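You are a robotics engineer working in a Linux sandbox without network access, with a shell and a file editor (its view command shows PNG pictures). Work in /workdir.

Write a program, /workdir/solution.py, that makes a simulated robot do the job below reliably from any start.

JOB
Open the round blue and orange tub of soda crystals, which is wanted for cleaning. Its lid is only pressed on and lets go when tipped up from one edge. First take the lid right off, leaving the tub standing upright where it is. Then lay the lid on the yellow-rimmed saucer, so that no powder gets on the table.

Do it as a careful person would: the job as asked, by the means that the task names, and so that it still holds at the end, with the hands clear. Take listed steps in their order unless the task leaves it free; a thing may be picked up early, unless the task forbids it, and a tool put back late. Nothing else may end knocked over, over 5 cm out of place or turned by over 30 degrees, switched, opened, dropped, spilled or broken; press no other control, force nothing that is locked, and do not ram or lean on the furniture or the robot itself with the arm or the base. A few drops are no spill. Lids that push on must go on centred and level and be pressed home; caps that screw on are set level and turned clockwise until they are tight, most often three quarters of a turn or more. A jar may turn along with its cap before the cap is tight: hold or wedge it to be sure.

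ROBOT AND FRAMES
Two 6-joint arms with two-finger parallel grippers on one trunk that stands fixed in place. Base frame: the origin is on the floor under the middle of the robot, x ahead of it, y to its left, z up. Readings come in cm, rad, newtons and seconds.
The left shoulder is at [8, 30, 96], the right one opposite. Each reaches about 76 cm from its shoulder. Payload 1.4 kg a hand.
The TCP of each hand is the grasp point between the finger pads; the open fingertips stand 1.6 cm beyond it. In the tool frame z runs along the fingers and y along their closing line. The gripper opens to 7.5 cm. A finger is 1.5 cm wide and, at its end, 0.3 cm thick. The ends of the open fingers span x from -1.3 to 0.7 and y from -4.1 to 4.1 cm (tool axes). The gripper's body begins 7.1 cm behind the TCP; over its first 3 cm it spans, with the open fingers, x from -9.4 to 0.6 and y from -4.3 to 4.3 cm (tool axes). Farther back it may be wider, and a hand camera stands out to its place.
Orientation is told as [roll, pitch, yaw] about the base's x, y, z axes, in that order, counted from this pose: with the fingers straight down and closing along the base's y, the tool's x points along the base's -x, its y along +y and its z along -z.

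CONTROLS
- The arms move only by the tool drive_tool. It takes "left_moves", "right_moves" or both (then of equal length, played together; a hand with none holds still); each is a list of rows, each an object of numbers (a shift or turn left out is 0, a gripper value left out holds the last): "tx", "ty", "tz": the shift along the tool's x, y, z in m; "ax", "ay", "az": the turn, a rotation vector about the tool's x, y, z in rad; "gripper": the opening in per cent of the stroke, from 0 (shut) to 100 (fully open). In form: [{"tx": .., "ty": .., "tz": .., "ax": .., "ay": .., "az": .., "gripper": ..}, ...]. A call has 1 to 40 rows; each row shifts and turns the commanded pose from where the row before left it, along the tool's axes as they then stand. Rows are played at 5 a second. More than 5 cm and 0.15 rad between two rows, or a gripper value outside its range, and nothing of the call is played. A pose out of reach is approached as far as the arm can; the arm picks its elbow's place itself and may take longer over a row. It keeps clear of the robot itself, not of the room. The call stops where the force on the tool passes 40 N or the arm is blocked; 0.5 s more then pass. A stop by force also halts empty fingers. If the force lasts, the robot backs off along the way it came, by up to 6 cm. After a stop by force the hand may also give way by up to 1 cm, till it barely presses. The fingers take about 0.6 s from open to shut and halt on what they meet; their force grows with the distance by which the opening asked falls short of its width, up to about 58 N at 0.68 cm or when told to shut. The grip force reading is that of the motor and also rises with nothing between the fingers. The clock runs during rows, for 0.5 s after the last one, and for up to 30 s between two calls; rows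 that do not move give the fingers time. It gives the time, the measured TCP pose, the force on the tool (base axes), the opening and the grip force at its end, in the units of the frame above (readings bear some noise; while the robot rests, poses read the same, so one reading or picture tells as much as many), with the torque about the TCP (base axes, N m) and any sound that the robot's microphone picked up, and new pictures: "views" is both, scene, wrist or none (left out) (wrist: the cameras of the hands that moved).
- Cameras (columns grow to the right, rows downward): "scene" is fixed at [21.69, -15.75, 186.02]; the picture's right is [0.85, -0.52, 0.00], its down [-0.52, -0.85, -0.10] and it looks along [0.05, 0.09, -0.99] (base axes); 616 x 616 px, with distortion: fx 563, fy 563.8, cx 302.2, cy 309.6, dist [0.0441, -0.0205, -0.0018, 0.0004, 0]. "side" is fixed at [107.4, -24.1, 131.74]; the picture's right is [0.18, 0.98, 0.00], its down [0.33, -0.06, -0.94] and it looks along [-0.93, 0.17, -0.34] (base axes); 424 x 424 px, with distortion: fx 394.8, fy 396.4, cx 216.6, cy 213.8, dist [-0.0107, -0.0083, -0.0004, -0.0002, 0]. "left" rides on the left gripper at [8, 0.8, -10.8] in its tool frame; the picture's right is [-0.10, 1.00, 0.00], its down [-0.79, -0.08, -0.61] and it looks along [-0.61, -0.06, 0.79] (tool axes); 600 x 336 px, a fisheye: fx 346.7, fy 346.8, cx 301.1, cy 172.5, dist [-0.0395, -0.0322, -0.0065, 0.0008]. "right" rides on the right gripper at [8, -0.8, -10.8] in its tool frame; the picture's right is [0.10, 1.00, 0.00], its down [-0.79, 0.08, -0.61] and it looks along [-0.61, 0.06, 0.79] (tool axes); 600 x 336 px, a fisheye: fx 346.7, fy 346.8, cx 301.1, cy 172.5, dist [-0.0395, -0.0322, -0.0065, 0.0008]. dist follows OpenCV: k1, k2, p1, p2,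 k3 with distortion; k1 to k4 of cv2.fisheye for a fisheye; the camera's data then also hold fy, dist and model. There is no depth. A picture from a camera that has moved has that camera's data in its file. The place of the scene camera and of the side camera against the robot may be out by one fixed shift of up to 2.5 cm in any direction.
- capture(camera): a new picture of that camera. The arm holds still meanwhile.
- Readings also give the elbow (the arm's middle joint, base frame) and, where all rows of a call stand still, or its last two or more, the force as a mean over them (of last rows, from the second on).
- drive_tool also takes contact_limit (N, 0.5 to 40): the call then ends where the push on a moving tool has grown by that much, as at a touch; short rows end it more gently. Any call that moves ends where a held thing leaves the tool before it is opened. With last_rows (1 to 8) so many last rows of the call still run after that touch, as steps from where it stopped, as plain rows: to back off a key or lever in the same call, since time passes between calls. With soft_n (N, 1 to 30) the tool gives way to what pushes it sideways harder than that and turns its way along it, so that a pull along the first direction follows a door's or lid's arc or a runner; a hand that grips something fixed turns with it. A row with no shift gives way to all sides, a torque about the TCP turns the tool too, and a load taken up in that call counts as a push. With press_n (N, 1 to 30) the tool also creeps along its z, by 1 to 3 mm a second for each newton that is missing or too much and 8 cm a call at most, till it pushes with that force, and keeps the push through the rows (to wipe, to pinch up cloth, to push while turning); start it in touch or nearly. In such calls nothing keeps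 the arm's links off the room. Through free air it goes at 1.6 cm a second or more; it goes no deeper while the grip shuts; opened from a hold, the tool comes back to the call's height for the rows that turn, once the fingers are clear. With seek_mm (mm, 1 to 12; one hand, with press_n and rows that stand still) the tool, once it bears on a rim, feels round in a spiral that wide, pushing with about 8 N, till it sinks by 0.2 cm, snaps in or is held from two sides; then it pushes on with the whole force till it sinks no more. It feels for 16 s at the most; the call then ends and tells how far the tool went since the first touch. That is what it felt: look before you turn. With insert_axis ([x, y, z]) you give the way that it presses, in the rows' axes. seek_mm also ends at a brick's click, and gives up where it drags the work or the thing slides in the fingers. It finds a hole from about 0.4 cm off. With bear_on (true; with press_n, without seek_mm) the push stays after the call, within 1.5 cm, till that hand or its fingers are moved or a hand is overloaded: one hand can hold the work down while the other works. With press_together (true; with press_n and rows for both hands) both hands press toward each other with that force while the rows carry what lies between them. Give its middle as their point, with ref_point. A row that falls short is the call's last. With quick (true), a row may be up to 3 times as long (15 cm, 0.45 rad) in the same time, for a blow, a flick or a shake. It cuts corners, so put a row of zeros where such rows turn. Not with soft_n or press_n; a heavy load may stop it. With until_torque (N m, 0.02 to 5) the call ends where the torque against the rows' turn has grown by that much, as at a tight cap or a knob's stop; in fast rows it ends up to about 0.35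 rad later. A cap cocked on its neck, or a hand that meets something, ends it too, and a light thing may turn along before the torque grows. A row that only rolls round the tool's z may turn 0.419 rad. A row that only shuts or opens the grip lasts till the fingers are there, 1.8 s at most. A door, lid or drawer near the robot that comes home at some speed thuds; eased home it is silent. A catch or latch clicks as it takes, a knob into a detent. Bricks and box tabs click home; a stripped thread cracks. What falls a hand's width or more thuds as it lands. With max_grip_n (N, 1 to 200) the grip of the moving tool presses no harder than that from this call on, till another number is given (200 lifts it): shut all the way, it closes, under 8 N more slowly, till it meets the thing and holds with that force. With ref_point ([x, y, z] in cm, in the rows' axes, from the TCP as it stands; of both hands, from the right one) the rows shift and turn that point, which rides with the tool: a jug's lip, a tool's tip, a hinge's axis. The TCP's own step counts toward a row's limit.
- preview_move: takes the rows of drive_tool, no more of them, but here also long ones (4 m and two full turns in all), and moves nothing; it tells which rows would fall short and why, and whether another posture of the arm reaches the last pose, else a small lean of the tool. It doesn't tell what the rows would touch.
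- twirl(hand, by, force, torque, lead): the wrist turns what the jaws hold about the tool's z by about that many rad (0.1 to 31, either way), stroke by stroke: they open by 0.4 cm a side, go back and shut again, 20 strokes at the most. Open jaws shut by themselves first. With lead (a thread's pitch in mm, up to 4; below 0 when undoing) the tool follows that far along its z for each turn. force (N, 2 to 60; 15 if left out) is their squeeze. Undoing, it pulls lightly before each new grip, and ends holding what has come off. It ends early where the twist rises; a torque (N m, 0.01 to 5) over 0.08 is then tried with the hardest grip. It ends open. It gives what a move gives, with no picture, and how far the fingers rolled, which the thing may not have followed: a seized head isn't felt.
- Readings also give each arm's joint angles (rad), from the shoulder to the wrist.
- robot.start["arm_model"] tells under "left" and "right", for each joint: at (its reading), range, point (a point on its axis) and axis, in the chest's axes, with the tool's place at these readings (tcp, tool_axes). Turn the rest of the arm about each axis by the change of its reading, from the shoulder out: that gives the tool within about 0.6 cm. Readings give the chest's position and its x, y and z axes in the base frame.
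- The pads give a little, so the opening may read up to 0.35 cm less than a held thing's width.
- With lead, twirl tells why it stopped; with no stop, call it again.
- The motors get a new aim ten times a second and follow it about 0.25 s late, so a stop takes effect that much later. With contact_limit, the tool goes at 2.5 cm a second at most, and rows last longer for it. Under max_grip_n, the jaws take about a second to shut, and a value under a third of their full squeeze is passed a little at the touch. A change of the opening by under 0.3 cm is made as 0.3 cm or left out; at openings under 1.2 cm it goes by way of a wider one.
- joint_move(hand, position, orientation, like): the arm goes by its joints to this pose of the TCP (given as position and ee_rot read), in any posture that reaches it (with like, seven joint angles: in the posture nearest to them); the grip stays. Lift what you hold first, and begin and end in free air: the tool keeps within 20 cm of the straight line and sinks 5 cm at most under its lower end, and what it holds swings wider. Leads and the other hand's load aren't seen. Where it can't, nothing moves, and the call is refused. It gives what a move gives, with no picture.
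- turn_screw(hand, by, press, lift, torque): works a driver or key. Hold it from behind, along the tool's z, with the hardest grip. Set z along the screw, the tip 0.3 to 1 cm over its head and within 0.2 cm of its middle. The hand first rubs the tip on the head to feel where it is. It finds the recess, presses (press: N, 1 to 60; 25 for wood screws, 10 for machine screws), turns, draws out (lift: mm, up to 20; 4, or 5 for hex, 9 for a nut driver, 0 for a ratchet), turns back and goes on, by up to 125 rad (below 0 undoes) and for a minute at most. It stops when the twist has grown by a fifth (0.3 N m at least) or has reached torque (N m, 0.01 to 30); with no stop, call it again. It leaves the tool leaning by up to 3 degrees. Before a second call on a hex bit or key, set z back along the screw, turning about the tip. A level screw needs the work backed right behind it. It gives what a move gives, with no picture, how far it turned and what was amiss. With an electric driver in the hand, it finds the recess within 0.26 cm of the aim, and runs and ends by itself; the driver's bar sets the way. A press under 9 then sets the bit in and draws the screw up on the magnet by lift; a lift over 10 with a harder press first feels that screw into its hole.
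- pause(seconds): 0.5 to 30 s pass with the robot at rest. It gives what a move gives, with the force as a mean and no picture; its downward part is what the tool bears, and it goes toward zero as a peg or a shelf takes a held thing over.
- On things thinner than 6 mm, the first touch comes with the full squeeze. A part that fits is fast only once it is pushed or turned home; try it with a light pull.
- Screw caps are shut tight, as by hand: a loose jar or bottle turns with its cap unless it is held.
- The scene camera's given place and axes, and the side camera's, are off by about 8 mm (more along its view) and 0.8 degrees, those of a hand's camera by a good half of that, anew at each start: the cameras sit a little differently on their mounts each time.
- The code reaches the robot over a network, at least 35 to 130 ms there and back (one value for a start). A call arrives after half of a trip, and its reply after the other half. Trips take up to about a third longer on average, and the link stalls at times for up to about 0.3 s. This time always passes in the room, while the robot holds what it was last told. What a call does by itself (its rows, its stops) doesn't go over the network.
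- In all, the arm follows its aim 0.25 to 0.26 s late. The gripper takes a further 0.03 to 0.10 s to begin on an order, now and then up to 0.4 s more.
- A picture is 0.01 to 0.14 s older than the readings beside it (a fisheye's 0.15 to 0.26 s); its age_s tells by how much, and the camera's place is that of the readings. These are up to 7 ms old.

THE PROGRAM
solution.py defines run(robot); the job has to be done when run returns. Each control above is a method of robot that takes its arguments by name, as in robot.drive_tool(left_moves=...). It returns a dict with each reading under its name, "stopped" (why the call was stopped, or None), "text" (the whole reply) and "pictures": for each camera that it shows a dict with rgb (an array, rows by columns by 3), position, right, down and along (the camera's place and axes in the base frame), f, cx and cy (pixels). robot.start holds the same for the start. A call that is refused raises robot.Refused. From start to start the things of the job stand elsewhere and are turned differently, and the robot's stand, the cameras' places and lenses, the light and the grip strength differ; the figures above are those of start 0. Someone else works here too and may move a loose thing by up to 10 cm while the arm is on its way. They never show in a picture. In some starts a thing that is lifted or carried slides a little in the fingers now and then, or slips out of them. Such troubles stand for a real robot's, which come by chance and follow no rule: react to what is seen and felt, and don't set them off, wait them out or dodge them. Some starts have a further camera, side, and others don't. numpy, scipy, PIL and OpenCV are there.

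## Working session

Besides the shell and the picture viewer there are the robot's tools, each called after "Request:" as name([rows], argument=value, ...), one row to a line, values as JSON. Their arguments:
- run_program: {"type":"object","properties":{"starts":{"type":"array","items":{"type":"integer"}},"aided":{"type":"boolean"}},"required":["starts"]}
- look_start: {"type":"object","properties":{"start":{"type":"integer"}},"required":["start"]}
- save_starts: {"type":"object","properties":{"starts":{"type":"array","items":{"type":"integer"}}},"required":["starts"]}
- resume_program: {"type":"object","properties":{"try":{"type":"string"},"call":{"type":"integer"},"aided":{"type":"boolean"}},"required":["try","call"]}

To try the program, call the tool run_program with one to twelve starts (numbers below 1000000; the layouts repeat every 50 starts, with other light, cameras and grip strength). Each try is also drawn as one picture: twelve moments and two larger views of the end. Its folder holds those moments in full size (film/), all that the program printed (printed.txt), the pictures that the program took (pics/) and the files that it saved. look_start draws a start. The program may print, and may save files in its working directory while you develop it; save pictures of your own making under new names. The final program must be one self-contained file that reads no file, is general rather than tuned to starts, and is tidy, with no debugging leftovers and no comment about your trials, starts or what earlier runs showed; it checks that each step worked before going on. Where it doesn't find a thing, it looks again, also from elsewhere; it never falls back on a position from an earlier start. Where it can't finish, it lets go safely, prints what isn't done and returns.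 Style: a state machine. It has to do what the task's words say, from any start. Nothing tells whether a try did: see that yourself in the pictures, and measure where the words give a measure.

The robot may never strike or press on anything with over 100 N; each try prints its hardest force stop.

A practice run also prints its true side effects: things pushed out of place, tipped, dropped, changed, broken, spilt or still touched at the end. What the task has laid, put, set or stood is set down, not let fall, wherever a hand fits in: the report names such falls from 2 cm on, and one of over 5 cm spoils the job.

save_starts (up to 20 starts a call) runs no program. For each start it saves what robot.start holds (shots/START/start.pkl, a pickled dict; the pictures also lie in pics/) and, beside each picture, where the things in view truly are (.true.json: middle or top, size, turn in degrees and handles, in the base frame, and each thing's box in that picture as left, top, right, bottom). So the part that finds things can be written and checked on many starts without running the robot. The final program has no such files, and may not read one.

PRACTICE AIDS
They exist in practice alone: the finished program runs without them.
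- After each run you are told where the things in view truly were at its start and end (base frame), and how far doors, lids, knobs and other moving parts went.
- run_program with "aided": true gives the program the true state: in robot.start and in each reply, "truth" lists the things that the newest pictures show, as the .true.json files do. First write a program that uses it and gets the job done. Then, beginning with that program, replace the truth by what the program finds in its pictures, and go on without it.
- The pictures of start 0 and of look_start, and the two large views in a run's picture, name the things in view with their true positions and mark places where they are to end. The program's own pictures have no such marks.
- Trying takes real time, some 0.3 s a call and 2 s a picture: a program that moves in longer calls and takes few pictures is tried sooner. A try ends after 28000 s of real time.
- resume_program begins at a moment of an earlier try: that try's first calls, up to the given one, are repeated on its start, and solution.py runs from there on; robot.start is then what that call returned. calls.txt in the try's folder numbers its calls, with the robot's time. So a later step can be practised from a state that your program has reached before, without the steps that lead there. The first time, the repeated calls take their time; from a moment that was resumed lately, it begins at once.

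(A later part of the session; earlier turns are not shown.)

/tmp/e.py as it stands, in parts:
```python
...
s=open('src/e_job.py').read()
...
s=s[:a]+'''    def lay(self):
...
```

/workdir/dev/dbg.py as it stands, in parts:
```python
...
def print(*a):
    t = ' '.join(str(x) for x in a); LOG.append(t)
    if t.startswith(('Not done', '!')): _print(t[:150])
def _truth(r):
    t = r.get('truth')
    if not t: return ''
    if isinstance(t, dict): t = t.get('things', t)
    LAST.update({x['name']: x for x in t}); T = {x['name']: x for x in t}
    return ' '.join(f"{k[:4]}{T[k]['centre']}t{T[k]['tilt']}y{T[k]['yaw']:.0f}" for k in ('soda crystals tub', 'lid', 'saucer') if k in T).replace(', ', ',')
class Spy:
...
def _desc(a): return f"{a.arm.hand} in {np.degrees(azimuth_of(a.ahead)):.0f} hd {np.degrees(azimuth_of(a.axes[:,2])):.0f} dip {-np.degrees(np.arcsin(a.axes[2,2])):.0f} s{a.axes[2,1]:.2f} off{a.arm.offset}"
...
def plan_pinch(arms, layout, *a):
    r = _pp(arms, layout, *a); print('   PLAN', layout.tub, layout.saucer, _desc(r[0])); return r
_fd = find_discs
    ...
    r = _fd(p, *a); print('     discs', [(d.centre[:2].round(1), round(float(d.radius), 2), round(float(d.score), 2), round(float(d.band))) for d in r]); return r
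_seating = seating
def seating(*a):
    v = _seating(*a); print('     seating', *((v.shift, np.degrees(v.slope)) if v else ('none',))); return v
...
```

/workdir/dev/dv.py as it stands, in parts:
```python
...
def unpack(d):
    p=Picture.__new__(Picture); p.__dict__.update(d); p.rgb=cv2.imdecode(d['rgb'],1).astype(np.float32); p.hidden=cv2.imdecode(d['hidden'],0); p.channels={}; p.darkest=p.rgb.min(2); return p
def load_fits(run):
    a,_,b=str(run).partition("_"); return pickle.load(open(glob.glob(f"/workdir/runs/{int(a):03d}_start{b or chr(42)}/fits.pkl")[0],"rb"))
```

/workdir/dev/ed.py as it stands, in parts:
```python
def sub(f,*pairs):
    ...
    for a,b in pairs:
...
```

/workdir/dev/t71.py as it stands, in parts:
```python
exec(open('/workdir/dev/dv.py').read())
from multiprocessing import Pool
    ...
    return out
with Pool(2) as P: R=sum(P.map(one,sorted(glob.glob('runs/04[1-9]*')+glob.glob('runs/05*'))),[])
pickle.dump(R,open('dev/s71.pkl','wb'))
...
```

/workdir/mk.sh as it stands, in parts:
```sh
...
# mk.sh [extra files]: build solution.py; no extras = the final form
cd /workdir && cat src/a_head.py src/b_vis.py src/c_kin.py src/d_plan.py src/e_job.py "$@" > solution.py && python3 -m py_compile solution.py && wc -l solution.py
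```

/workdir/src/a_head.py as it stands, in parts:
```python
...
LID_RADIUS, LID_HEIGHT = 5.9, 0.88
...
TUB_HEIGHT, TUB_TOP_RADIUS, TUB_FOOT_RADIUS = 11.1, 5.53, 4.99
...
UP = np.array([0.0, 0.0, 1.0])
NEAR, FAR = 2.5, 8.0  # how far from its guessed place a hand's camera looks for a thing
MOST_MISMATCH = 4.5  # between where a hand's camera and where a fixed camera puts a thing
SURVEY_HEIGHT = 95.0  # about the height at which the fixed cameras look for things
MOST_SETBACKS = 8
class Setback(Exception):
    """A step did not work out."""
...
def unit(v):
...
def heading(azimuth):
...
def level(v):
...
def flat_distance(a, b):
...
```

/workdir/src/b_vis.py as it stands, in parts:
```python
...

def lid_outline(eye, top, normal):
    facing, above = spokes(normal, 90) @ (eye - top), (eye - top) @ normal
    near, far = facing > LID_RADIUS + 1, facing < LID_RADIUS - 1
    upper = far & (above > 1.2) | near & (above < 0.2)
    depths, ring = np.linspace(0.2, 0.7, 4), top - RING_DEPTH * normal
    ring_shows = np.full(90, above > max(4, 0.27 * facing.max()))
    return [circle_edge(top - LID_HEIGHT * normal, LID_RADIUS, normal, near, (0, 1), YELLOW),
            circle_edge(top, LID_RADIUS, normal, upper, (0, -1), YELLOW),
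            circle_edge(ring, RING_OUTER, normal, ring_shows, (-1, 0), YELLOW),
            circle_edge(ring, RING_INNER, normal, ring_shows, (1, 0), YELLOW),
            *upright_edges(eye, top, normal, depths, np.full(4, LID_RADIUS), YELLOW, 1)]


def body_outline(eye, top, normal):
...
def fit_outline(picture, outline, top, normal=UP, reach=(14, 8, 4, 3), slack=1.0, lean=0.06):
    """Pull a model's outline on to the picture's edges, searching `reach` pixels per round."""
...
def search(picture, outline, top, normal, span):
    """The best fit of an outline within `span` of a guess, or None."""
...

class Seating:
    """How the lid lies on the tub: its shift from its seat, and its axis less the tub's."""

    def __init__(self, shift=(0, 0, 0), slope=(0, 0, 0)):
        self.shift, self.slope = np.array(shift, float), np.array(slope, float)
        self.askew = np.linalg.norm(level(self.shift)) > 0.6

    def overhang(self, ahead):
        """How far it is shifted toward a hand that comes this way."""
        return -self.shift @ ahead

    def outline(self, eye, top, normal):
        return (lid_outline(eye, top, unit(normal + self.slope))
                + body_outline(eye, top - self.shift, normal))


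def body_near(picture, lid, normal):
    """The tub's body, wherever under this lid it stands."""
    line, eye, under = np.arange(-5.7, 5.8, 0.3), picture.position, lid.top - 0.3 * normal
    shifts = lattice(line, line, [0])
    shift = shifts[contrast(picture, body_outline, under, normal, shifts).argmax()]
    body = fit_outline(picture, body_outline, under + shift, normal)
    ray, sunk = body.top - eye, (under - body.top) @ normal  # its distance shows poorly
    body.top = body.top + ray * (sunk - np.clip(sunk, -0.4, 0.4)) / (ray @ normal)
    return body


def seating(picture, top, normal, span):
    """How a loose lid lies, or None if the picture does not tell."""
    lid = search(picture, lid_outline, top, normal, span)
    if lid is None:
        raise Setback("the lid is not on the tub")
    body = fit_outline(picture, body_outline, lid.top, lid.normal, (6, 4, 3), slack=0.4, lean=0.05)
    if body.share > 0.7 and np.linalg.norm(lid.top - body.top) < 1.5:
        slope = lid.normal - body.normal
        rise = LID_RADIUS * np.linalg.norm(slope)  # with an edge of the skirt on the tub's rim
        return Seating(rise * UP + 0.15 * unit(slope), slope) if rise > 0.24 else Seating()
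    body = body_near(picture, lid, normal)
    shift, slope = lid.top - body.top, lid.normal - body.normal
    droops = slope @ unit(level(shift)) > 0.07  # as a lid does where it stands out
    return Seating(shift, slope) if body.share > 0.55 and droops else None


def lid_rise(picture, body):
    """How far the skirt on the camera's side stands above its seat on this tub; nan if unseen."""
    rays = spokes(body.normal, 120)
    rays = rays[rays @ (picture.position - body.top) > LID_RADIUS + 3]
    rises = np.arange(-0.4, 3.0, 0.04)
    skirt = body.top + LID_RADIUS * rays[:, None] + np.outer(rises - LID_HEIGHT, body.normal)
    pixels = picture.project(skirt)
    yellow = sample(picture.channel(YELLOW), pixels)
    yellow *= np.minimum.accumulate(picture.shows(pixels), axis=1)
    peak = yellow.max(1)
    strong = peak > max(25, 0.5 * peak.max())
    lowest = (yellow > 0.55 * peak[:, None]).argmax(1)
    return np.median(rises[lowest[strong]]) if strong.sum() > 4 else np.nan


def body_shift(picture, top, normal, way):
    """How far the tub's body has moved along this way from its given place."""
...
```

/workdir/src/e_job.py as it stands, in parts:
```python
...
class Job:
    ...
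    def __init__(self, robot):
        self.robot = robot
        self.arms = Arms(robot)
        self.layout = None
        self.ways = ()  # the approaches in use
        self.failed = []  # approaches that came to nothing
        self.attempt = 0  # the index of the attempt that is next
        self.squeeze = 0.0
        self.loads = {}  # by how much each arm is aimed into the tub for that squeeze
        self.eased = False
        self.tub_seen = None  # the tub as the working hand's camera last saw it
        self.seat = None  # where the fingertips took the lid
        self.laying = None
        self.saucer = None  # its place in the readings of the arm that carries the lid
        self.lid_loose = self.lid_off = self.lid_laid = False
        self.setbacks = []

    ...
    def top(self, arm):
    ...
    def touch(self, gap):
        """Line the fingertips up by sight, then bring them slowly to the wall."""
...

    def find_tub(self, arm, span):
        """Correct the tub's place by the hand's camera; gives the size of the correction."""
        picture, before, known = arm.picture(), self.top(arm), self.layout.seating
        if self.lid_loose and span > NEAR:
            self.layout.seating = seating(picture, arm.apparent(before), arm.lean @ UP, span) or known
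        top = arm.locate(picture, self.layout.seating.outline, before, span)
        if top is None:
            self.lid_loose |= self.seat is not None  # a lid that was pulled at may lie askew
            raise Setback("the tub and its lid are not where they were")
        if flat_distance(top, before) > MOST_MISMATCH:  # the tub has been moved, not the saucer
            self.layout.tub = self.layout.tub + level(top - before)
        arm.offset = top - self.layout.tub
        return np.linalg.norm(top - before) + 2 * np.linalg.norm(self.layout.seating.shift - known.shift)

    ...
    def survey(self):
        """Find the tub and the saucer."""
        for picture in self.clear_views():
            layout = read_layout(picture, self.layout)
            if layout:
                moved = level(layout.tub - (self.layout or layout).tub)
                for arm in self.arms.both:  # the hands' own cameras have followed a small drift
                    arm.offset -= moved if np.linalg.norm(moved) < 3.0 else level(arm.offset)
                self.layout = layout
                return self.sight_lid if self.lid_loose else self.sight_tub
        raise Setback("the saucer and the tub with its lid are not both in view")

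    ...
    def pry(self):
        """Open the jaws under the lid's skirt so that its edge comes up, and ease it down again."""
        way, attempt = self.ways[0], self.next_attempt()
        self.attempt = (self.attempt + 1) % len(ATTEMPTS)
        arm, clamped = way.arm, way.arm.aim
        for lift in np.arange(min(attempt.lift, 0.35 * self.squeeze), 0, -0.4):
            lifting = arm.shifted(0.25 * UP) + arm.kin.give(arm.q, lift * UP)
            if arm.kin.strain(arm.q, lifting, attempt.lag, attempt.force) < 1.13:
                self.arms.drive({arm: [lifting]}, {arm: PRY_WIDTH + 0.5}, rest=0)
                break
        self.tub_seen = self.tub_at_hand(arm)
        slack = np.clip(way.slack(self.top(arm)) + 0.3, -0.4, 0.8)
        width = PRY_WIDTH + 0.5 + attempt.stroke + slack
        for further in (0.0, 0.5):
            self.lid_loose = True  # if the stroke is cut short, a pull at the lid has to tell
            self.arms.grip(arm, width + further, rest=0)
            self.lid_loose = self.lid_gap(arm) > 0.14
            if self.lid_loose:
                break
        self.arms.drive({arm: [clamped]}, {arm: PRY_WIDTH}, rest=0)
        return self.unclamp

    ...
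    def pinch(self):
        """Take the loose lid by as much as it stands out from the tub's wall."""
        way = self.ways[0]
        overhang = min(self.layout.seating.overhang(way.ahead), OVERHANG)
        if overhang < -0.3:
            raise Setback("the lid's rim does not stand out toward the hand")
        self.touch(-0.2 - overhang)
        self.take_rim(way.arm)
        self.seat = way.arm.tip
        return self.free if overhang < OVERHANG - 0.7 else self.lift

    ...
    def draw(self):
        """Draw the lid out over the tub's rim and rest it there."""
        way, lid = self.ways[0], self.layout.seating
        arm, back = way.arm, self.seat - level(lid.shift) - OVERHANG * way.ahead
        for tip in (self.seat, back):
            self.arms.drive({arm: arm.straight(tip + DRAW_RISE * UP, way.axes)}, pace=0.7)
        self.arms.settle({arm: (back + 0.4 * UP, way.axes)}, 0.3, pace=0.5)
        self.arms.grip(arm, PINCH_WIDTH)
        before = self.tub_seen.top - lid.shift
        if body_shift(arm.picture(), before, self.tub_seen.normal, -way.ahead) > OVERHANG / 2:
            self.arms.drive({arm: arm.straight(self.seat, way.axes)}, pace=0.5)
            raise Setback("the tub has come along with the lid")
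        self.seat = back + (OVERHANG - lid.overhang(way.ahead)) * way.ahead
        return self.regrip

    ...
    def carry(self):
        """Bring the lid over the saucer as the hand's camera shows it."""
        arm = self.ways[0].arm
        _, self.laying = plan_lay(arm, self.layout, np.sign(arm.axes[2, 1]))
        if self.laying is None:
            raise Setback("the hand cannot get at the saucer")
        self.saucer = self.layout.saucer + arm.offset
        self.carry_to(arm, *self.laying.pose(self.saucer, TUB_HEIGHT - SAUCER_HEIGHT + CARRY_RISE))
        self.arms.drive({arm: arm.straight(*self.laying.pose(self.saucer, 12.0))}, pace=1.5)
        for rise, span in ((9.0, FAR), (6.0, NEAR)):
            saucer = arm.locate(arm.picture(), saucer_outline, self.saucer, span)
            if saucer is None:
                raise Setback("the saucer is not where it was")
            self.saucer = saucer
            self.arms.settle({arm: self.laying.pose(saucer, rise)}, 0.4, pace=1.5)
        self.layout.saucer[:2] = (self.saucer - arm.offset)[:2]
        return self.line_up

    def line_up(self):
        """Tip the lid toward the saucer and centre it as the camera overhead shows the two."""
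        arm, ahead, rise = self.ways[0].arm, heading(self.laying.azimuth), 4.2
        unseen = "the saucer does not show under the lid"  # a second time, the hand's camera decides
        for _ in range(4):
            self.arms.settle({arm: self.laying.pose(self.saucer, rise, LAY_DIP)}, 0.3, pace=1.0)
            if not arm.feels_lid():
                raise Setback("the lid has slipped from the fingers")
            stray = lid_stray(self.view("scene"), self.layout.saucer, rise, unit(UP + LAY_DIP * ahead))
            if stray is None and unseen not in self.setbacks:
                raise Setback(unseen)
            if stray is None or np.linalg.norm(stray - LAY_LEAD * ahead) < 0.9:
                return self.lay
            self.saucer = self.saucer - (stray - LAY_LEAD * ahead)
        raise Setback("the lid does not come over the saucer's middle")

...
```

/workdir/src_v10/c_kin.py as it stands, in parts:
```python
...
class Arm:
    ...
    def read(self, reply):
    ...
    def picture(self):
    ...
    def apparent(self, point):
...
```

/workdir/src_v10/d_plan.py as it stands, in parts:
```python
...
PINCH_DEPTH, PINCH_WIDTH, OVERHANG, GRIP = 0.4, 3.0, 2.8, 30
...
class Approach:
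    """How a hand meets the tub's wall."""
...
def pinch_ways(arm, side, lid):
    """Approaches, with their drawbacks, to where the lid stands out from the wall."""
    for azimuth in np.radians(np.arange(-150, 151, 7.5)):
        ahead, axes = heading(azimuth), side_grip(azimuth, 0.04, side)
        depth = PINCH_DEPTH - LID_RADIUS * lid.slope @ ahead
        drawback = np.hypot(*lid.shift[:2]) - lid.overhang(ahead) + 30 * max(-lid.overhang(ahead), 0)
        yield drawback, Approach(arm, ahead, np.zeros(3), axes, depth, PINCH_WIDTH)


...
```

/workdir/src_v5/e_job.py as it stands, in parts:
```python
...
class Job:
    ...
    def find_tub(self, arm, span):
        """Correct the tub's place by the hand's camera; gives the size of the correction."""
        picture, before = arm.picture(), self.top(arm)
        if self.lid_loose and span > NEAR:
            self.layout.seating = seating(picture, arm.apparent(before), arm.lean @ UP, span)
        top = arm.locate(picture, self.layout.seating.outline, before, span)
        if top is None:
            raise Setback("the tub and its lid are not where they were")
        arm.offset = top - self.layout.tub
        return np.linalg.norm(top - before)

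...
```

```bash
cd /workdir && python3 - <<'EOF'
exec(open('/workdir/dev/ed.py').read())
sub('src/b_vis.py',('''    body = fit_outline(picture, body_outline, lid.top, lid.normal, (6, 4, 3), slack=0.4, lean=0.05)
    if body.share > 0.7 and np.linalg.norm(lid.top - body.top) < 1.5:
        slope = lid.normal - body.normal
        rise = LID_RADIUS * np.linalg.norm(slope)  # with an edge of the skirt on the tub's rim
        return Seating(rise * UP + 0.15 * unit(slope), slope) if rise > 0.24 else Seating()
    body = body_near(picture, lid, normal)
    shift, slope = lid.top - body.top, lid.normal - body.normal
    droops = slope @ unit(level(shift)) > 0.07  # as a lid does where it stands out
    return Seating(shift, slope) if body.share > 0.55 and droops else None
''','''    body = fit_outline(picture, body_outline, lid.top, lid.normal, (6, 4, 3), slack=0.4, lean=0.05)
    shift, slope = lid.top - body.top, lid.normal - body.normal
    if body.share > 0.7 and np.linalg.norm(shift) < 1.5:
        rise = LID_RADIUS * np.linalg.norm(slope)  # with an edge of the skirt on the tub's rim
        return Seating(rise * UP + 0.15 * unit(slope), slope) if rise > 0.24 else Seating()
    if body.share > 0.5 and np.linalg.norm(shift) < 1.0:
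        return Seating()
    body = body_near(picture, lid, normal)
    shift, slope = lid.top - body.top, lid.normal - body.normal
    droops = slope @ unit(level(shift)) > 0.07  # as a lid does where it stands out
    return Seating(shift, slope) if body.share > 0.55 and droops and np.hypot(*shift[:2]) > 1.2 else None
'''))
sub('src/e_job.py',('heading(self.laying.azimuth), 4.2','heading(self.laying.azimuth), 5.4'),('((9.0, FAR), (6.0, NEAR))','((9.0, FAR), (6.5, NEAR))'))
EOF
cat > dev/t72.py <<'EOF'
exec(open('/workdir/dev/dv.py').read())
from multiprocessing import Pool
def one(d):
    try: F=pickle.load(open(d+'/fits.pkl','rb'))
    except Exception: return []
    out=[]; seen=set()
    for f in F:
        if f['outline']!='lid_outline' or f['n'] in seen or f['fit'][3]<0.65: continue
        seen.add(f['n']); p=unpack(f['pic']); top,n=f['fit'][:2]
        T=f['truth']
        tr=(np.array(T['lid']['centre'])-T['soda crystals tub']['centre']-[0,0,5.3],T['lid']['tilt']) if 'lid' in T else (np.zeros(3),-1)
        try: s=seating(p,top,f['normal'],8)
        except Setback: s=None
        out.append((d[5:].replace('_start','_'),f['n'],tr,s and (s.shift,np.degrees(s.slope[:2]))))
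    return out
with Pool(2) as P: R=sum(P.map(one,sorted(glob.glob('runs/04[1-9]*')+glob.glob('runs/05*'))),[])
def sh(r): print(r[0],r[1],r[2][0].round(1),r[2][1],'|',*([r[3][0].round(1),r[3][1].round(0)] if r[3] else ['none']))
print(len(R))
off=lambda r: np.hypot(*r[2][0][:2])
A=[r for r in R if off(r)>0.6]; S=[r for r in R if off(r)<=0.6]
err=lambda r: np.hypot(*(r[3][0]-r[2][0])[:2]) if r[3] else np.nan
print('askew',len(A),'none',sum(r[3] is None for r in A),'good',sum(err(r)<1.0 for r in A))
for r in A:
    if not err(r)<1.0: sh(r)
print('square',len(S),'none',sum(r[3] is None for r in S))
for r in S:
    if r[3] is None or np.any(r[3][0]) or r[2][1]>1: sh(r)
EOF
time python3 dev/t72.py
```

```text
320
askew 96 none 18 good 63
041_16 115 [-2.3 -1.7  0.2] 8 | none
050_132 77 [-0.7  2.8  0.2] 8 | [0.8 1.1 0.7] [1. 6.]
050_278 101 [-3.1 -3.7 -0. ] 11 | [-3.1 -4.8  0.7] [ -7. -10.]
050_278 103 [-3.1 -3.7 -0. ] 11 | [-1.8 -6.5 -0.3] [ -7. -12.]
050_278 119 [-3.1 -3.9 -0. ] 13 | [-0.1 -7.4 -0.4] [  7. -25.]
050_278 141 [-3.1 -3.9 -0. ] 13 | [-2.8 -5.4 -0.5] [ -8. -11.]
050_278 143 [-3.1 -3.9 -0. ] 13 | [-2.8 -5.3 -0.4] [ -7. -11.]
051_278 86 [-2.4 -2.5  0.2] 9 | none
051_278 88 [-2.4 -2.5  0.2] 9 | [-2.1 -3.8  0.9] [-6. -9.]
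051_283 85 [-2.4 -2.7  0.2] 9 | [-1.7 -1.4  0.8] [-14.  -1.]
051_283 95 [-2.4 -2.7  0.2] 9 | none
052_278 81 [-2.2 -2.6  0.2] 9 | none
052_283 87 [-2.4 -2.8  0.1] 9 | [-1.  -1.2  0.7] [-16.  -2.]
052_283 89 [-2.4 -2.8  0.1] 9 | none
052_283 99 [-2.4 -2.8  0.1] 9 | none
052_304 81 [ 0.6 -1.6  0.3] 7 | [0. 0. 0.] [0. 0.]
052_304 99 [ 0.6 -1.6  0.3] 7 | none
052_304 103 [ 0.6 -1.6  0.3] 7 | [1.6 0.9 0.7] [10. 10.]
052_304 105 [ 0.6 -1.6  0.3] 7 | [0. 0. 0.] [0. 0.]
052_304 115 [ 0.4 -2.1  0.3] 7 | [-2.1  0.8  0.1] [-7. -0.]
052_304 117 [ 0.4 -2.1  0.3] 7 | none
052_304 127 [ 0.5 -2.1  0.3] 7 | none
052_304 129 [ 0.5 -2.1  0.3] 7 | none
052_304 139 [ 0.5 -2.1  0.3] 7 | none
052_322 71 [ 0.4 -0.8  0.3] 6 | none
052_364 61 [ 3.9 -0.1  0.1] 9 | none
052_364 63 [ 3.9 -0.1  0.1] 9 | [0. 0. 0.] [0. 0.]
052_364 76 [ 3.9 -0.1  0.1] 9 | [0. 0. 0.] [0. 0.]
052_375 61 [-1.   2.5  0.3] 8 | none
052_375 67 [-1.   2.5  0.3] 8 | none
052_375 69 [-1.   2.5  0.3] 8 | none
052_375 86 [-1.   2.5  0.3] 8 | none
052_375 90 [-1.   2.5  0.3] 8 | none
square 224 none 10
041_11 37 [ 0.   0.1 -0. ] 0 | none
041_11 39 [ 0.   0.1 -0. ] 0 | none
042_26 39 [-0.1  0.  -0. ] 0 | none
042_56 38 [ 0.  -0.1 -0. ] 0 | none
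043_0 37 [-0.1  0.2  0.3] 3 | [-0.1  0.1  0.3] [-2.  2.]
043_0 39 [-0.1  0.2  0.3] 3 | [-0.1  0.1  0.3] [-1.  2.]
043_30 40 [ 0.  0. -0.] 0 | none
048_71 109 [ 0.  -0.2  0.4] 4 | [-0.  -0.1  0.4] [-0. -4.]
048_71 111 [ 0.  -0.2  0.4] 4 | [-0.  -0.1  0.4] [-1. -3.]
048_71 121 [ 0.  -0.2  0.4] 4 | [ 0.  -0.1  0.4] [ 0. -4.]
048_71 123 [ 0.  -0.2  0.4] 4 | [ 0.  -0.1  0.4] [ 0. -4.]
048_71 133 [ 0.  -0.2  0.4] 4 | [-0.  -0.1  0.5] [-0. -4.]
048_71 135 [ 0.  -0.2  0.4] 4 | [ 0.  -0.1  0.5] [ 0. -5.]
050_79 35 [0.1 0.1 0.3] 3 | [0.1 0.1 0.3] [2. 2.]
050_79 37 [0.1 0.1 0.3] 3 | [0.1 0.1 0.2] [1. 2.]
051_105 37 [-0.1  0.  -0. ] 0 | none
051_279 34 [0.1 0.3 0.3] 3 | [0.1 0.1 0.3] [2. 2.]
051_279 36 [0.1 0.3 0.3] 3 | [0.  0.1 0.3] [1. 2.]
051_283 36 [ 0.  0. -0.] 0 | none
051_283 38 [ 0.  0. -0.] 0 | none
052_283 37 [ 0.  0. -0.] 0 | none
052_283 39 [ 0.  0. -0.] 0 | none
052_310 36 [0.  0.1 0.2] 2 | [0.1 0.1 0.3] [1. 2.]
052_310 38 [0.  0.1 0.2] 2 | [0.  0.1 0.2] [1. 2.]
real	1m56.537s
user	3m24.005s
sys	0m6.232s
```

```bash
cd /workdir && cat > dev/t74.py <<'EOF'
import re,glob,sys,numpy as np
np.set_printoptions(precision=1,suppress=True,linewidth=200)
for d in sorted(glob.glob('runs/04[1-9]*')+glob.glob('runs/05*')):
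    try: L=open(d+'/log.txt').read().split('\n')
    except Exception: continue
    first=None; want=False; handled=False
    for l in L:
        m=re.search(r'soda\[([^\]]*)\]\S* lid\[([^\]]*)\]t(\d+)',l)
        if m: T,Ld,t=np.array(eval(m[1])),np.array(eval(m[2])),m[3]
        if l=='sight_lid': want=True
        if l in('free','lift'): handled=True
        if 'PLAN' in l and want:
            want=False; p=np.array([float(x) for x in re.search(r'\[([^\]]*)\]',l)[1].split()])
            if not handled: first=p
            elif 'INJECT survey' not in '\n'.join(L): print(d[5:],(p-first)[:2],(Ld-T-[0,0,5.3]),t,'err %.1f'%np.hypot(*((p-first)-(Ld-T))[:2]))
EOF
python3 dev/t74.py
```

```text
041_start16 [-1.7 -1.4] [-2.2 -1.7  0.2] 8 err 0.6
041_start16 [-1.7 -1.9] [-2.3 -1.7  0.2] 8 err 0.7
043_start2 [1.6 0. ] [ 0.   0.  -0.1] 0 err 1.6
048_start71 [ 0.5 -0.5] [ 0.  -0.2  0.4] 4 err 0.5
048_start71 [ 0.5 -0.5] [ 0.  -0.2  0.4] 4 err 0.5
048_start71 [ 0.5 -0.5] [ 0.  -0.2  0.4] 4 err 0.5
049_start52 [0.  0.7] [ 0.   0.1 -0. ] 0 err 0.6
050_start278 [-3.4 -3.9] [-3.1 -3.7 -0. ] 11 err 0.4
050_start278 [-3.4 -3.9] [-3.1 -3.9 -0. ] 13 err 0.3
050_start278 [-3.4 -3.9] [-3.1 -3.9 -0. ] 13 err 0.3
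050_start278 [-3.4 -3.9] [-3.1 -3.9 -0. ] 13 err 0.3
050_start278 [-2.  -3.2] [-1.7 -3.   0.2] 9 err 0.3
050_start278 [-2.  -3.2] [-1.7 -3.   0.2] 9 err 0.3
050_start279 [-0.7  2.9] [-0.9  3.2  0.2] 9 err 0.4
051_start255 [-0.5  2.6] [-0.8  3.2  0.2] 8 err 0.6
051_start262 [-2.8 -1.7] [-3.4 -1.9  0.1] 10 err 0.6
051_start270 [-1.6  2.8] [-1.8  3.2  0.2] 9 err 0.4
051_start278 [-2.5 -2.5] [-2.4 -2.5  0.2] 9 err 0.1
051_start278 [-2.2 -3. ] [-2.4 -2.5  0.2] 9 err 0.5
051_start279 [-1.   3.4] [-1.   3.5  0.2] 9 err 0.1
051_start283 [-1.9 -2.4] [-2.4 -2.7  0.2] 9 err 0.6
051_start283 [-1.9 -2.4] [-2.4 -2.7  0.2] 9 err 0.6
052_start278 [-2.2 -2.5] [-2.2 -2.6  0.2] 9 err 0.1
052_start283 [-1.9 -2.6] [-2.4 -2.8  0.1] 9 err 0.6
052_start283 [-1.9 -2.6] [-2.4 -2.8  0.1] 9 err 0.6
052_start304 [ 0.7 -2.1] [ 0.6 -1.6  0.3] 7 err 0.5
052_start304 [ 0.7 -2.1] [ 0.6 -1.6  0.3] 7 err 0.5
052_start304 [ 0.7 -2.6] [ 0.4 -2.1  0.3] 7 err 0.6
052_start304 [ 0.7 -2.6] [ 0.5 -2.1  0.3] 7 err 0.5
052_start304 [ 0.7 -2.6] [ 0.5 -2.1  0.3] 7 err 0.5
052_start310 [0.  0.7] [-0.3  1.   0.3] 6 err 0.4
052_start322 [ 0.5 -1.2] [ 0.4 -0.8  0.3] 6 err 0.4
052_start356 [-1.7 -1.4] [-2.1 -1.4  0.3] 8 err 0.5
052_start364 [ 4.2 -0.2] [ 3.9 -0.1  0.1] 9 err 0.3
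052_start364 [ 4.2 -0.2] [ 3.9 -0.1  0.1] 9 err 0.3
052_start375 [-0.7  2.4] [-1.   2.5  0.3] 8 err 0.3
052_start375 [-0.7  2.4] [-1.   2.5  0.3] 8 err 0.3
052_start375 [-0.7  2.4] [-1.   2.5  0.3] 8 err 0.3
```

```bash
cd /workdir && cat > dev/t75.py <<'EOF'
exec(open('/workdir/dev/dv.py').read())
from multiprocessing import Pool
def resting(shift):
    d=np.linalg.norm(shift); return Seating(shift+0.2*UP,(0.085+0.022*d)*unit(shift))
def one(d):
    try: F=pickle.load(open(d+'/fits.pkl','rb'))
    except Exception: return []
    out=[]; seen=set(); rng=np.random.default_rng(1); lastlid=None
    for f in F:
        if f['outline']=='lid_outline' and f['fit'][3]>0.8: lastlid=f
        if f['n'] in seen or not f.get('seat'): continue
        seen.add(f['n']); T=f['truth']
        if 'lid' not in T or lastlid is None or not 0<f['n']-lastlid['n']<=2: continue
        sh=level(np.array(T['lid']['centre'])-T['soda crystals tub']['centre'])
        if not 0.8<np.linalg.norm(sh)<5.5: continue
        p=unpack(f['pic']); top,ln=lastlid['fit'][:2]
        if np.linalg.norm(p.position-top)>21 or p.position[2]>top[2]+5: continue
        e=unit(level(rng.normal(size=3)))*0.5; S=resting(sh+e); res=[]
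        for o,n in ((lid_outline,ln),(S.outline,unit(ln-S.slope)),(resting(sh).outline,unit(ln-resting(sh).slope))):
            x=fit_outline(p,o,top,n); ok=search(p,o,top,n,2.5)
            res.append(f"{x.found:3d} {x.share:.2f} {(x.top-top).round(1)} {'ok ' if ok else 'NO '}"+(f"{np.linalg.norm(ok.top-x.top):.1f}" if ok else '   '))
        out.append(f"{d[5:].replace('_start','_')} {f['n']} {sh[:2].round(1)} | "+' | '.join(res))
    return out
with Pool(2) as P: print('\n'.join(sum(P.map(one,sorted(glob.glob('runs/04[1-9]*')+glob.glob('runs/05*'))),[])))
EOF
python3 dev/t75.py
```

```text
050_132 85 [-0.7  2.8] |  57 1.00 [-0.6 -0.5  0.4] ok 0.0 |  74 0.63 [0.1 0.2 0.2] ok 0.5 |  91 0.75 [-0.5 -0.4  0.5] ok 0.0
051_262 112 [-3.4 -1.9] |  60 0.98 [-0.5  0.3  0.3] ok 0.0 |  96 0.72 [-0.3  0.9  0.3] ok 0.0 | 109 0.83 [-0.5  0.5  0.3] ok 0.0
052_283 91 [-2.4 -2.8] |   0 0.00 [-0.3  0.1  1.3] ok 0.5 |  73 0.26 [ 1.6 -0.  -0.3] NO     |  79 0.29 [ 1.5 -0.5 -0.2] ok 2.3
052_304 107 [ 0.4 -1.5] |  24 0.30 [ 0.1 -1.1  0.2] NO     |  47 0.48 [-1.1  1.4  0.7] NO     |  46 0.46 [-1.2  0.9  1. ] NO    
052_304 119 [ 0.4 -2.1] |  63 1.00 [-0.2 -0.2  0.2] ok 0.0 |  67 0.74 [-0.7  0.3  0.1] ok 0.0 |  65 0.75 [-0.5  0.2  0.2] ok 0.0
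052_304 131 [ 0.4 -2.1] |  46 1.00 [-1.4  1.5  0.5] ok 0.0 |  82 0.74 [-1.   0.8  0.5] ok 0.0 |  56 0.70 [-1.   0.7  0.5] ok 0.3
052_375 71 [-1.   2.5] |  50 1.00 [0.1 0.2 0.4] ok 0.0 |  79 0.69 [-0.1  0.5  0.4] ok 0.0 |  83 0.73 [-0.   0.4  0.4] ok 0.0
```

```bash
cd /workdir && python3 - <<'EOF'
exec(open('/workdir/dev/ed.py').read())
s=open('src/b_vis.py').read()
a=s.index('class Seating:'); b=s.index('def lid_rise')
s=s[:a]+'''class Seating:
    """How the lid lies on the tub: its shift from its seat, and its axis less the tub's."""

    def __init__(self, shift=(0, 0, 0), slope=(0, 0, 0)):
        self.shift, self.slope = np.array(shift, float), np.array(slope, float)
        self.askew = np.linalg.norm(level(self.shift)) > ASKEW

    @classmethod
    def across(cls, shift):
        """That of a lid that lies across the tub's rim; it droops where it stands out."""
        return cls(shift + 0.2 * UP, 0.085 * unit(shift) + 0.022 * shift)

    def overhang(self, ahead):
        """How far it is shifted toward a hand that comes this way."""
        return -self.shift @ ahead

    def outline(self, eye, top, normal):
        body = [] if self.askew else body_outline(eye, top - self.shift, normal)
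        return lid_outline(eye, top, unit(normal + self.slope)) + body


def read_seating(picture, top, normal):
    """How a loosened lid lies: square, unless an edge of its skirt shows to be on the tub's rim."""
    lid = search(picture, lid_outline, top, normal, FAR)
    if lid is None:
        return Seating()
    body = fit_outline(picture, body_outline, lid.top, lid.normal, (6, 4, 3), slack=0.4, lean=0.05)
    slope = lid.normal - body.normal
    tilt = np.linalg.norm(slope)
    if tilt > 0.04 and body.share > 0.7 and np.linalg.norm(lid.top - body.top) < 1.5:
        return Seating(LID_RADIUS * tilt * UP + 0.15 * unit(slope), slope)
    return Seating()


'''+s[b:]
open('src/b_vis.py','w').write(s)
sub('src/a_head.py',('''SURVEY_HEIGHT =''','''ASKEW = 1.3  # a lid that is shifted farther than this lies across the tub's rim
SURVEY_HEIGHT ='''))
sub('src/e_job.py',('''        picture, before, known = arm.picture(), self.top(arm), self.layout.seating
        if self.lid_loose and span > NEAR:
            self.layout.seating = seating(picture, arm.apparent(before), arm.lean @ UP, span) or known
''','''        picture, before = arm.picture(), self.top(arm)
        if self.lid_loose and span > NEAR and not self.layout.seating.askew:
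            self.layout.seating = read_seating(picture, arm.apparent(before), arm.lean @ UP)
'''),('self.lid_loose |= self.seat is not None','self.lid_loose |= self.closed_at is not None'),
(''' + 2 * np.linalg.norm(self.layout.seating.shift - known.shift)''',''),
('''        self.seat = None  #''','''        self.closed_at = None  # the lid's place in the layout before it was pulled at
        self.seat = None  #'''),
('''                moved = level(layout.tub - (self.layout or layout).tub)
                for arm in self.arms.both:  # the hands' own cameras have followed a small drift
                    arm.offset -= moved if np.linalg.norm(moved) < 3.0 else level(arm.offset)
                self.layout = layout
''','''                self.adopt(layout)
'''),
('''    def find_tub(self, arm, span):''','''    def adopt(self, layout):
        """Take over a new layout, in which either the lid or the whole tub may have moved."""
        pulled_at = self.lid_loose and self.closed_at is not None
        if pulled_at and ASKEW < flat_distance(layout.tub, self.closed_at) < TUB_TOP_RADIUS:
            layout.seating = Seating.across(level(layout.tub - self.closed_at))
        elif self.layout:
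            moved = level(layout.tub - self.layout.tub)
            for arm in self.arms.both:  # the hands' own cameras have followed a small drift
                arm.offset -= moved if np.linalg.norm(moved) < 3.0 else level(arm.offset)
        self.layout = layout

    def find_tub(self, arm, span):'''),
('''        arm, clamped = way.arm, way.arm.aim
''','''        arm, clamped, self.closed_at = way.arm, way.arm.aim, None
'''),
('''        overhang = min(self.layout.seating.overhang(way.ahead), OVERHANG)
        if overhang < -0.3:
            raise Setback("the lid's rim does not stand out toward the hand")
        self.touch(-0.2 - overhang)
''','''        overhang = min(self.layout.seating.overhang(way.ahead), OVERHANG)
        self.touch(-0.2 - overhang)
        if not self.layout.seating.askew:
            self.closed_at = self.layout.tub
'''),
('''        before = self.tub_seen.top - lid.shift
        if body_shift(arm.picture(), before, self.tub_seen.normal, -way.ahead) > OVERHANG / 2:
''','''        body = self.tub_seen.top - lid.shift, self.tub_seen.normal
        if not lid.askew and body_shift(arm.picture(), *body, -way.ahead) > OVERHANG / 2:
'''))
sub('src/d_plan.py',('''        drawback = np.hypot(*lid.shift[:2]) - lid.overhang(ahead) + 30 * max(-lid.overhang(ahead), 0)
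        yield drawback, Approach(arm, ahead, np.zeros(3), axes, depth, PINCH_WIDTH)
''','''        overhang = lid.overhang(ahead)
        if overhang > -0.2:
            drawback = np.hypot(*lid.shift[:2]) - overhang + 30 * max(-overhang, 0)
            yield drawback, Approach(arm, ahead, np.zeros(3), axes, depth, PINCH_WIDTH)
'''))
sub('dev/dbg.py',("_seating = seating\ndef seating(*a):","_seating = read_seating\ndef read_seating(*a):"),("print('   PLAN', layout.tub, layout.saucer, _desc(r[0])); return r","print('   PLAN', layout.tub, layout.saucer, _desc(r[0]), layout.seating.shift); return r"))
EOF
./mk.sh dev/dbg.py dev/f_inj.py
```

```text
1586 solution.py
```

Request:
run_program(starts=[283,262,304,315,333,356,364,375,374,419,430,404], aided=true)

```text
start 283: the program ran to its end; ended at 186 s after 113 calls; force stops 0; side effects: none; picture: runs/053_start283/film.png
truly, at the start (base frame, cm): soda crystals tub middle [40.3, -11.7, 94.0], turned 162.0 degrees; lid middle [40.3, -11.7, 99.2], turned 162.0 degrees; saucer middle [38.7, 10.9, 89.5], turned 66.0 degrees; ramekin middle [52.1, -42.0, 90.9], turned -90.0 degrees; monitor power button middle [40.8, -81.6, 103.6], slid to -0.0 (shut 0.0, open 0.2); round stool seat middle [9.0, -56.0, 64.3], turned to -0.0 degrees (shut -1350.0, open 4050.0)
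truly, at the end (base frame, cm): soda crystals tub middle [41.5, -10.7, 94.0], turned 162.0 degrees; lid middle [38.5, 10.7, 90.7], turned 155.0 degrees; saucer middle [39.4, 11.6, 89.5], turned 67.0 degrees; ramekin middle [52.1, -42.0, 90.9], turned -90.0 degrees; monitor power button middle [40.8, -81.6, 103.6], slid to -0.0 (shut 0.0, open 0.2)
truly, parts that move: monitor power button slides from 0 (shut) to 2 (open) mm: -0 at the start, -0 to -0 on the way, -0 at the end; round stool seat turns from -1350 (shut) to 4050 (open) degrees: -0 at the start, -0 to -0 on the way, -0 at the end
! carry: the saucer is not where it was
! carry: the saucer is not where it was
! var5 Q12+ lid off 1.3 z90.7 t6 n113

start 262: the program ran to its end; ended at 195 s after 119 calls; force stops 0; side effects: none; picture: runs/053_start262/film.png
truly, at the start (base frame, cm): soda crystals tub middle [49.5, -17.0, 94.0], turned 157.0 degrees; lid middle [49.5, -17.0, 99.2], turned 157.0 degrees; saucer middle [40.5, 14.5, 89.5], turned -116.0 degrees; monitor power button middle [40.8, -76.6, 103.6], slid to -0.0 (shut 0.0, open 0.2); round stool seat middle [9.0, -51.0, 64.3], turned to -0.0 degrees (shut -1350.0, open 4050.0); ramekin middle [65.0, -45.2, 90.9], turned -90.0 degrees
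truly, at the end (base frame, cm): soda crystals tub middle [50.2, -17.0, 94.0], turned 156.0 degrees; lid middle [40.2, 14.2, 90.7], turned 159.0 degrees; saucer middle [41.0, 15.2, 89.5], turned -115.0 degrees; ramekin middle [65.0, -45.2, 90.9], turned -90.0 degrees
truly, parts that move: monitor power button slides from 0 (shut) to 2 (open) mm: -0 at the start, -0 to -0 on the way, -0 at the end; round stool seat turns from -1350 (shut) to 4050 (open) degrees: -0 at the start, -0 to -0 on the way, -0 at the end
! carry: the saucer is not where it was
! carry: the saucer is not where it was
! var5 Q12+ lid off 1.3 z90.7 t6 n119

start 304: the program ran to its end; ended at 240 s after 149 calls; force stops 0; side effects: none; picture: runs/053_start304/film.png
truly, at the start (base frame, cm): soda crystals tub middle [36.4, -20.1, 94.0], turned 156.0 degrees; lid middle [36.4, -20.1, 99.2], turned 156.0 degrees; saucer middle [44.0, -3.9, 89.5], turned -93.0 degrees; ramekin middle [53.8, -42.0, 90.9], turned -90.0 degrees; monitor power button middle [40.8, -81.6, 103.6], slid to -0.0 (shut 0.0, open 0.2); round stool seat middle [9.0, -56.0, 64.3], turned to -0.0 degrees (shut -1350.0, open 4050.0)
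truly, at the end (base frame, cm): soda crystals tub middle [36.8, -21.6, 94.0], turned 153.0 degrees; lid middle [43.4, -3.5, 90.7], turned -167.0 degrees; saucer middle [44.2, -4.3, 89.5], turned -95.0 degrees; ramekin middle [53.8, -42.0, 90.9], turned -90.0 degrees; monitor power button middle [40.8, -81.6, 103.6], slid to -0.0 (shut 0.0, open 0.2)
truly, parts that move: monitor power button slides from 0 (shut) to 2 (open) mm: -0 at the start, -0 to -0 on the way, -0 at the end; round stool seat turns from -1350 (shut) to 4050 (open) degrees: -0 at the start, -0 to -0 on the way, -0 at the end
! draw: injected slip
! pinch: the fingers missed the lid's rim
! pinch: the fingers missed the lid's rim
! var6 Q12+ lid off 1.1 z90.7 t6 n149

start 315: the program ran to its end; ended at 174 s after 104 calls; force stops 0; side effects: none; picture: runs/053_start315/film.png
truly, at the start (base frame, cm): soda crystals tub middle [51.9, -14.4, 94.0], turned -44.0 degrees; lid middle [51.9, -14.4, 99.2], turned -44.0 degrees; saucer middle [50.5, 18.7, 89.5], turned -173.0 degrees; round stool seat middle [14.0, -56.0, 64.3], turned to -0.0 degrees (shut -1350.0, open 4050.0); ramekin middle [70.0, -33.5, 90.9], turned -90.0 degrees
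truly, at the end (base frame, cm): soda crystals tub middle [52.7, -13.9, 94.0], turned -47.0 degrees; lid middle [48.6, 17.8, 90.7], turned -8.0 degrees; saucer middle [49.7, 18.3, 89.5], turned -176.0 degrees; ramekin middle [70.0, -33.5, 90.9], turned -90.0 degrees
truly, parts that move: round stool seat turns from -1350 (shut) to 4050 (open) degrees: -0 at the start, -0 to -0 on the way, -0 at the end
! draw: injected slip
! var6 Q12+ lid off 1.2 z90.7 t4 n104

start 333: the program ran to its end; ended at 173 s after 108 calls; force stops 0; side effects: none; picture: runs/053_start333/film.png
truly, at the start (base frame, cm): soda crystals tub middle [40.3, -11.7, 94.0], turned 162.0 degrees; lid middle [40.3, -11.7, 99.2], turned 162.0 degrees; saucer middle [38.7, 10.9, 89.5], turned 66.0 degrees; ramekin middle [52.1, -42.0, 90.9], turned -90.0 degrees; monitor power button middle [40.8, -81.6, 103.6], slid to -0.0 (shut 0.0, open 0.2); round stool seat middle [9.0, -56.0, 64.3], turned to -0.0 degrees (shut -1350.0, open 4050.0)
truly, at the end (base frame, cm): soda crystals tub middle [41.0, -11.7, 94.0], turned 158.0 degrees; lid middle [37.6, 11.7, 90.8], turned 178.0 degrees; saucer middle [38.6, 10.6, 89.5], turned 61.0 degrees; ramekin middle [52.1, -42.0, 90.9], turned -90.0 degrees; monitor power button middle [40.8, -81.6, 103.6], slid to -0.0 (shut 0.0, open 0.2)
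truly, parts that move: monitor power button slides from 0 (shut) to 2 (open) mm: -0 at the start, -0 to -0 on the way, -0 at the end; round stool seat turns from -1350 (shut) to 4050 (open) degrees: -0 at the start, -0 to -0 on the way, -0 at the end
! draw: injected slip
! var6 Q12+ lid off 1.5 z90.8 t7 n108

start 356: the program ran to its end; ended at 202 s after 122 calls; force stops 0; side effects: none; picture: runs/053_start356/film.png
truly, at the start (base frame, cm): soda crystals tub middle [67.5, 12.7, 94.0], turned 80.0 degrees; lid middle [67.5, 12.7, 99.2], turned 80.0 degrees; saucer middle [67.7, -16.4, 89.5], turned 178.0 degrees; patterned cushion middle [45.0, 51.8, 81.5]; backed stool seat middle [51.6, 45.3, 68.7], turned to -0.0 degrees (shut -1350.0, open 4050.0)
truly, at the end (base frame, cm): soda crystals tub middle [67.2, 12.6, 94.0], turned 70.0 degrees; lid middle [66.7, -17.4, 90.8], turned 116.0 degrees; saucer middle [67.7, -16.5, 89.5], turned 178.0 degrees; patterned cushion middle [45.0, 51.8, 81.5]
truly, parts that move: backed stool seat turns from -1350 (shut) to 4050 (open) degrees: -0 at the start, -0 to -0 on the way, -0 at the end
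! draw: injected slip
! var7 E Q12+ lid off 1.3 z90.8 t7 n122

start 364: the program ran to its end; ended at 154 s after 93 calls; force stops 0; side effects: none; picture: runs/053_start364/film.png
truly, at the start (base frame, cm): soda crystals tub middle [59.7, -5.0, 94.0], turned -139.0 degrees; lid middle [59.7, -5.0, 99.2], turned -139.0 degrees; saucer middle [43.5, 20.6, 89.5], turned -14.0 degrees; monitor power button middle [40.8, -81.6, 103.6], slid to -0.0 (shut 0.0, open 0.2); round stool seat middle [9.0, -56.0, 64.3], turned to -0.0 degrees (shut -1350.0, open 4050.0); ramekin middle [65.0, -36.8, 90.9], turned -90.0 degrees
truly, at the end (base frame, cm): soda crystals tub middle [60.6, -4.9, 94.0], turned -142.0 degrees; lid middle [43.0, 20.1, 90.7], turned -100.0 degrees; saucer middle [43.8, 21.0, 89.5], turned -15.0 degrees; monitor power button middle [40.8, -81.6, 103.6], slid to -0.0 (shut 0.0, open 0.2); ramekin middle [65.0, -36.8, 90.9], turned -90.0 degrees
truly, parts that move: monitor power button slides from 0 (shut) to 2 (open) mm: -0 at the start, -0 to -0 on the way, -0 at the end; round stool seat turns from -1350 (shut) to 4050 (open) degrees: -0 at the start, -0 to -0 on the way, -0 at the end
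! draw: injected slip
! var7 Q12+ lid off 1.2 z90.7 t5 n93

start 375: the program ran to its end; ended at 174 s after 120 calls; force stops 0; side effects: none; picture: runs/053_start375/film.png
truly, at the start (base frame, cm): soda crystals tub middle [59.9, -7.1, 94.0], turned -91.0 degrees; lid middle [59.9, -7.1, 99.2], turned -91.0 degrees; saucer middle [62.6, 14.6, 89.5], turned -48.0 degrees; round stool seat middle [9.0, -61.0, 64.3], turned to -0.0 degrees (shut -1350.0, open 4050.0); ramekin middle [65.0, -35.0, 90.9], turned -90.0 degrees
truly, at the end (base frame, cm): soda crystals tub middle [60.9, -7.3, 94.0], turned -97.0 degrees; lid middle [61.3, 15.9, 90.8], turned -99.0 degrees; saucer middle [62.4, 14.8, 89.5], turned -49.0 degrees; ramekin middle [65.0, -35.0, 90.9], turned -90.0 degrees
truly, parts that move: round stool seat turns from -1350 (shut) to 4050 (open) degrees: -0 at the start, -0 to -0 on the way, -0 at the end; monitor power button slides from 0 (shut) to 2 (open) mm: -0 at the start, -0 to -0 on the way, -0 at the end
! draw: injected slip
! var7 Q12- Q16+ lid off 1.6 z90.8 t9 n120

start 374: the program ran to its end; ended at 146 s after 91 calls; force stops 0; side effects: none; picture: runs/053_start374/film.png
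truly, at the start (base frame, cm): soda crystals tub middle [38.2, -17.1, 94.0], turned 178.0 degrees; lid middle [38.2, -17.1, 99.2], turned 178.0 degrees; saucer middle [52.4, 11.8, 89.5], turned -11.0 degrees; ramekin middle [58.2, -42.0, 90.9], turned -90.0 degrees; monitor power button middle [40.8, -81.6, 103.6], slid to -0.0 (shut 0.0, open 0.2); round stool seat middle [9.0, -56.0, 64.3], turned to -0.0 degrees (shut -1350.0, open 4050.0)
truly, at the end (base frame, cm): soda crystals tub middle [38.7, -17.9, 94.0], turned 174.0 degrees; lid middle [51.2, 12.5, 90.7], turned -172.0 degrees; saucer middle [52.4, 11.7, 89.5], turned -12.0 degrees; ramekin middle [58.2, -42.0, 90.9], turned -90.0 degrees
truly, parts that move: monitor power button slides from 0 (shut) to 2 (open) mm: -0 at the start, -0 to -0 on the way, -0 at the end; round stool seat turns from -1350 (shut) to 4050 (open) degrees: -0 at the start, -0 to -0 on the way, -0 at the end
! draw: injected slip
! var7 Q12+ lid off 1.4 z90.7 t6 n91

start 419: the program ran to its end; ended at 133 s after 86 calls; force stops 0; side effects: none; picture: runs/053_start419/film.png
truly, at the start (base frame, cm): soda crystals tub middle [60.0, -8.4, 94.0], turned 76.0 degrees; lid middle [60.0, -8.4, 99.2], turned 76.0 degrees; saucer middle [63.5, 20.3, 89.5], turned -73.0 degrees; monitor power button middle [40.8, -81.6, 103.6], slid to -0.0 (shut 0.0, open 0.2); round stool seat middle [9.0, -56.0, 64.3], turned to -0.0 degrees (shut -1350.0, open 4050.0)
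truly, at the end (base frame, cm): soda crystals tub middle [60.3, -8.8, 94.0], turned 75.0 degrees; lid middle [63.3, 21.0, 90.7], turned 102.0 degrees; saucer middle [64.0, 19.8, 89.5], turned -75.0 degrees; ramekin middle [65.0, -31.2, 90.9], turned -90.0 degrees
truly, parts that move: monitor power button slides from 0 (shut) to 2 (open) mm: -0 at the start, -0 to -0 on the way, -0 at the end; round stool seat turns from -1350 (shut) to 4050 (open) degrees: -0 at the start, -0 to -0 on the way, -0 at the end
! lift: injected slip
! var8 Q12+ lid off 1.4 z90.7 t7 n86

start 430: the program ran to its end; ended at 135 s after 90 calls; force stops 0; side effects: none; picture: runs/053_start430/film.png
truly, at the start (base frame, cm): soda crystals tub middle [38.3, -19.8, 94.0], turned -169.0 degrees; lid middle [38.3, -19.8, 99.2], turned -169.0 degrees; saucer middle [46.1, 6.4, 89.5], turned 75.0 degrees; ramekin middle [53.7, -42.0, 90.9], turned -90.0 degrees; monitor power button middle [40.8, -81.6, 103.6], slid to -0.0 (shut 0.0, open 0.2); round stool seat middle [9.0, -56.0, 64.3], turned to -0.0 degrees (shut -1350.0, open 4050.0)
truly, at the end (base frame, cm): soda crystals tub middle [38.7, -20.5, 94.0], turned -171.0 degrees; lid middle [45.5, 7.1, 90.8], turned -146.0 degrees; saucer middle [46.2, 5.7, 89.5], turned 72.0 degrees; ramekin middle [53.7, -42.0, 90.9], turned -90.0 degrees; monitor power button middle [40.8, -81.6, 103.6], slid to -0.0 (shut 0.0, open 0.2)
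truly, parts that move: monitor power button slides from 0 (shut) to 2 (open) mm: -0 at the start, -0 to -0 on the way, -0 at the end; round stool seat turns from -1350 (shut) to 4050 (open) degrees: -0 at the start, -0 to -0 on the way, -0 at the end
! lift: injected slip
! var8 Q12+ lid off 1.6 z90.8 t9 n90

start 404: the program ran to its end; ended at 137 s after 87 calls; force stops 0; side effects: none; picture: runs/053_start404/film.png
truly, at the start (base frame, cm): soda crystals tub middle [36.4, -20.1, 94.0], turned 156.0 degrees; lid middle [36.4, -20.1, 99.2], turned 156.0 degrees; saucer middle [44.0, -3.9, 89.5], turned -93.0 degrees; ramekin middle [53.8, -42.0, 90.9], turned -90.0 degrees; monitor power button middle [40.8, -81.6, 103.6], slid to -0.0 (shut 0.0, open 0.2); round stool seat middle [9.0, -56.0, 64.3], turned to -0.0 degrees (shut -1350.0, open 4050.0)
truly, at the end (base frame, cm): soda crystals tub middle [36.5, -20.8, 94.0], turned 153.0 degrees; lid middle [43.7, -3.5, 90.7], turned 167.0 degrees; saucer middle [44.1, -4.7, 89.5], turned -99.0 degrees; ramekin middle [53.8, -42.0, 90.9], turned -90.0 degrees
truly, parts that move: monitor power button slides from 0 (shut) to 2 (open) mm: -0 at the start, -0 to -0 on the way, -0 at the end; round stool seat turns from -1350 (shut) to 4050 (open) degrees: -0 at the start, -0 to -0 on the way, -0 at the end
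! lift: injected slip
! var8 Q12+ lid off 1.3 z90.7 t6 n87
```

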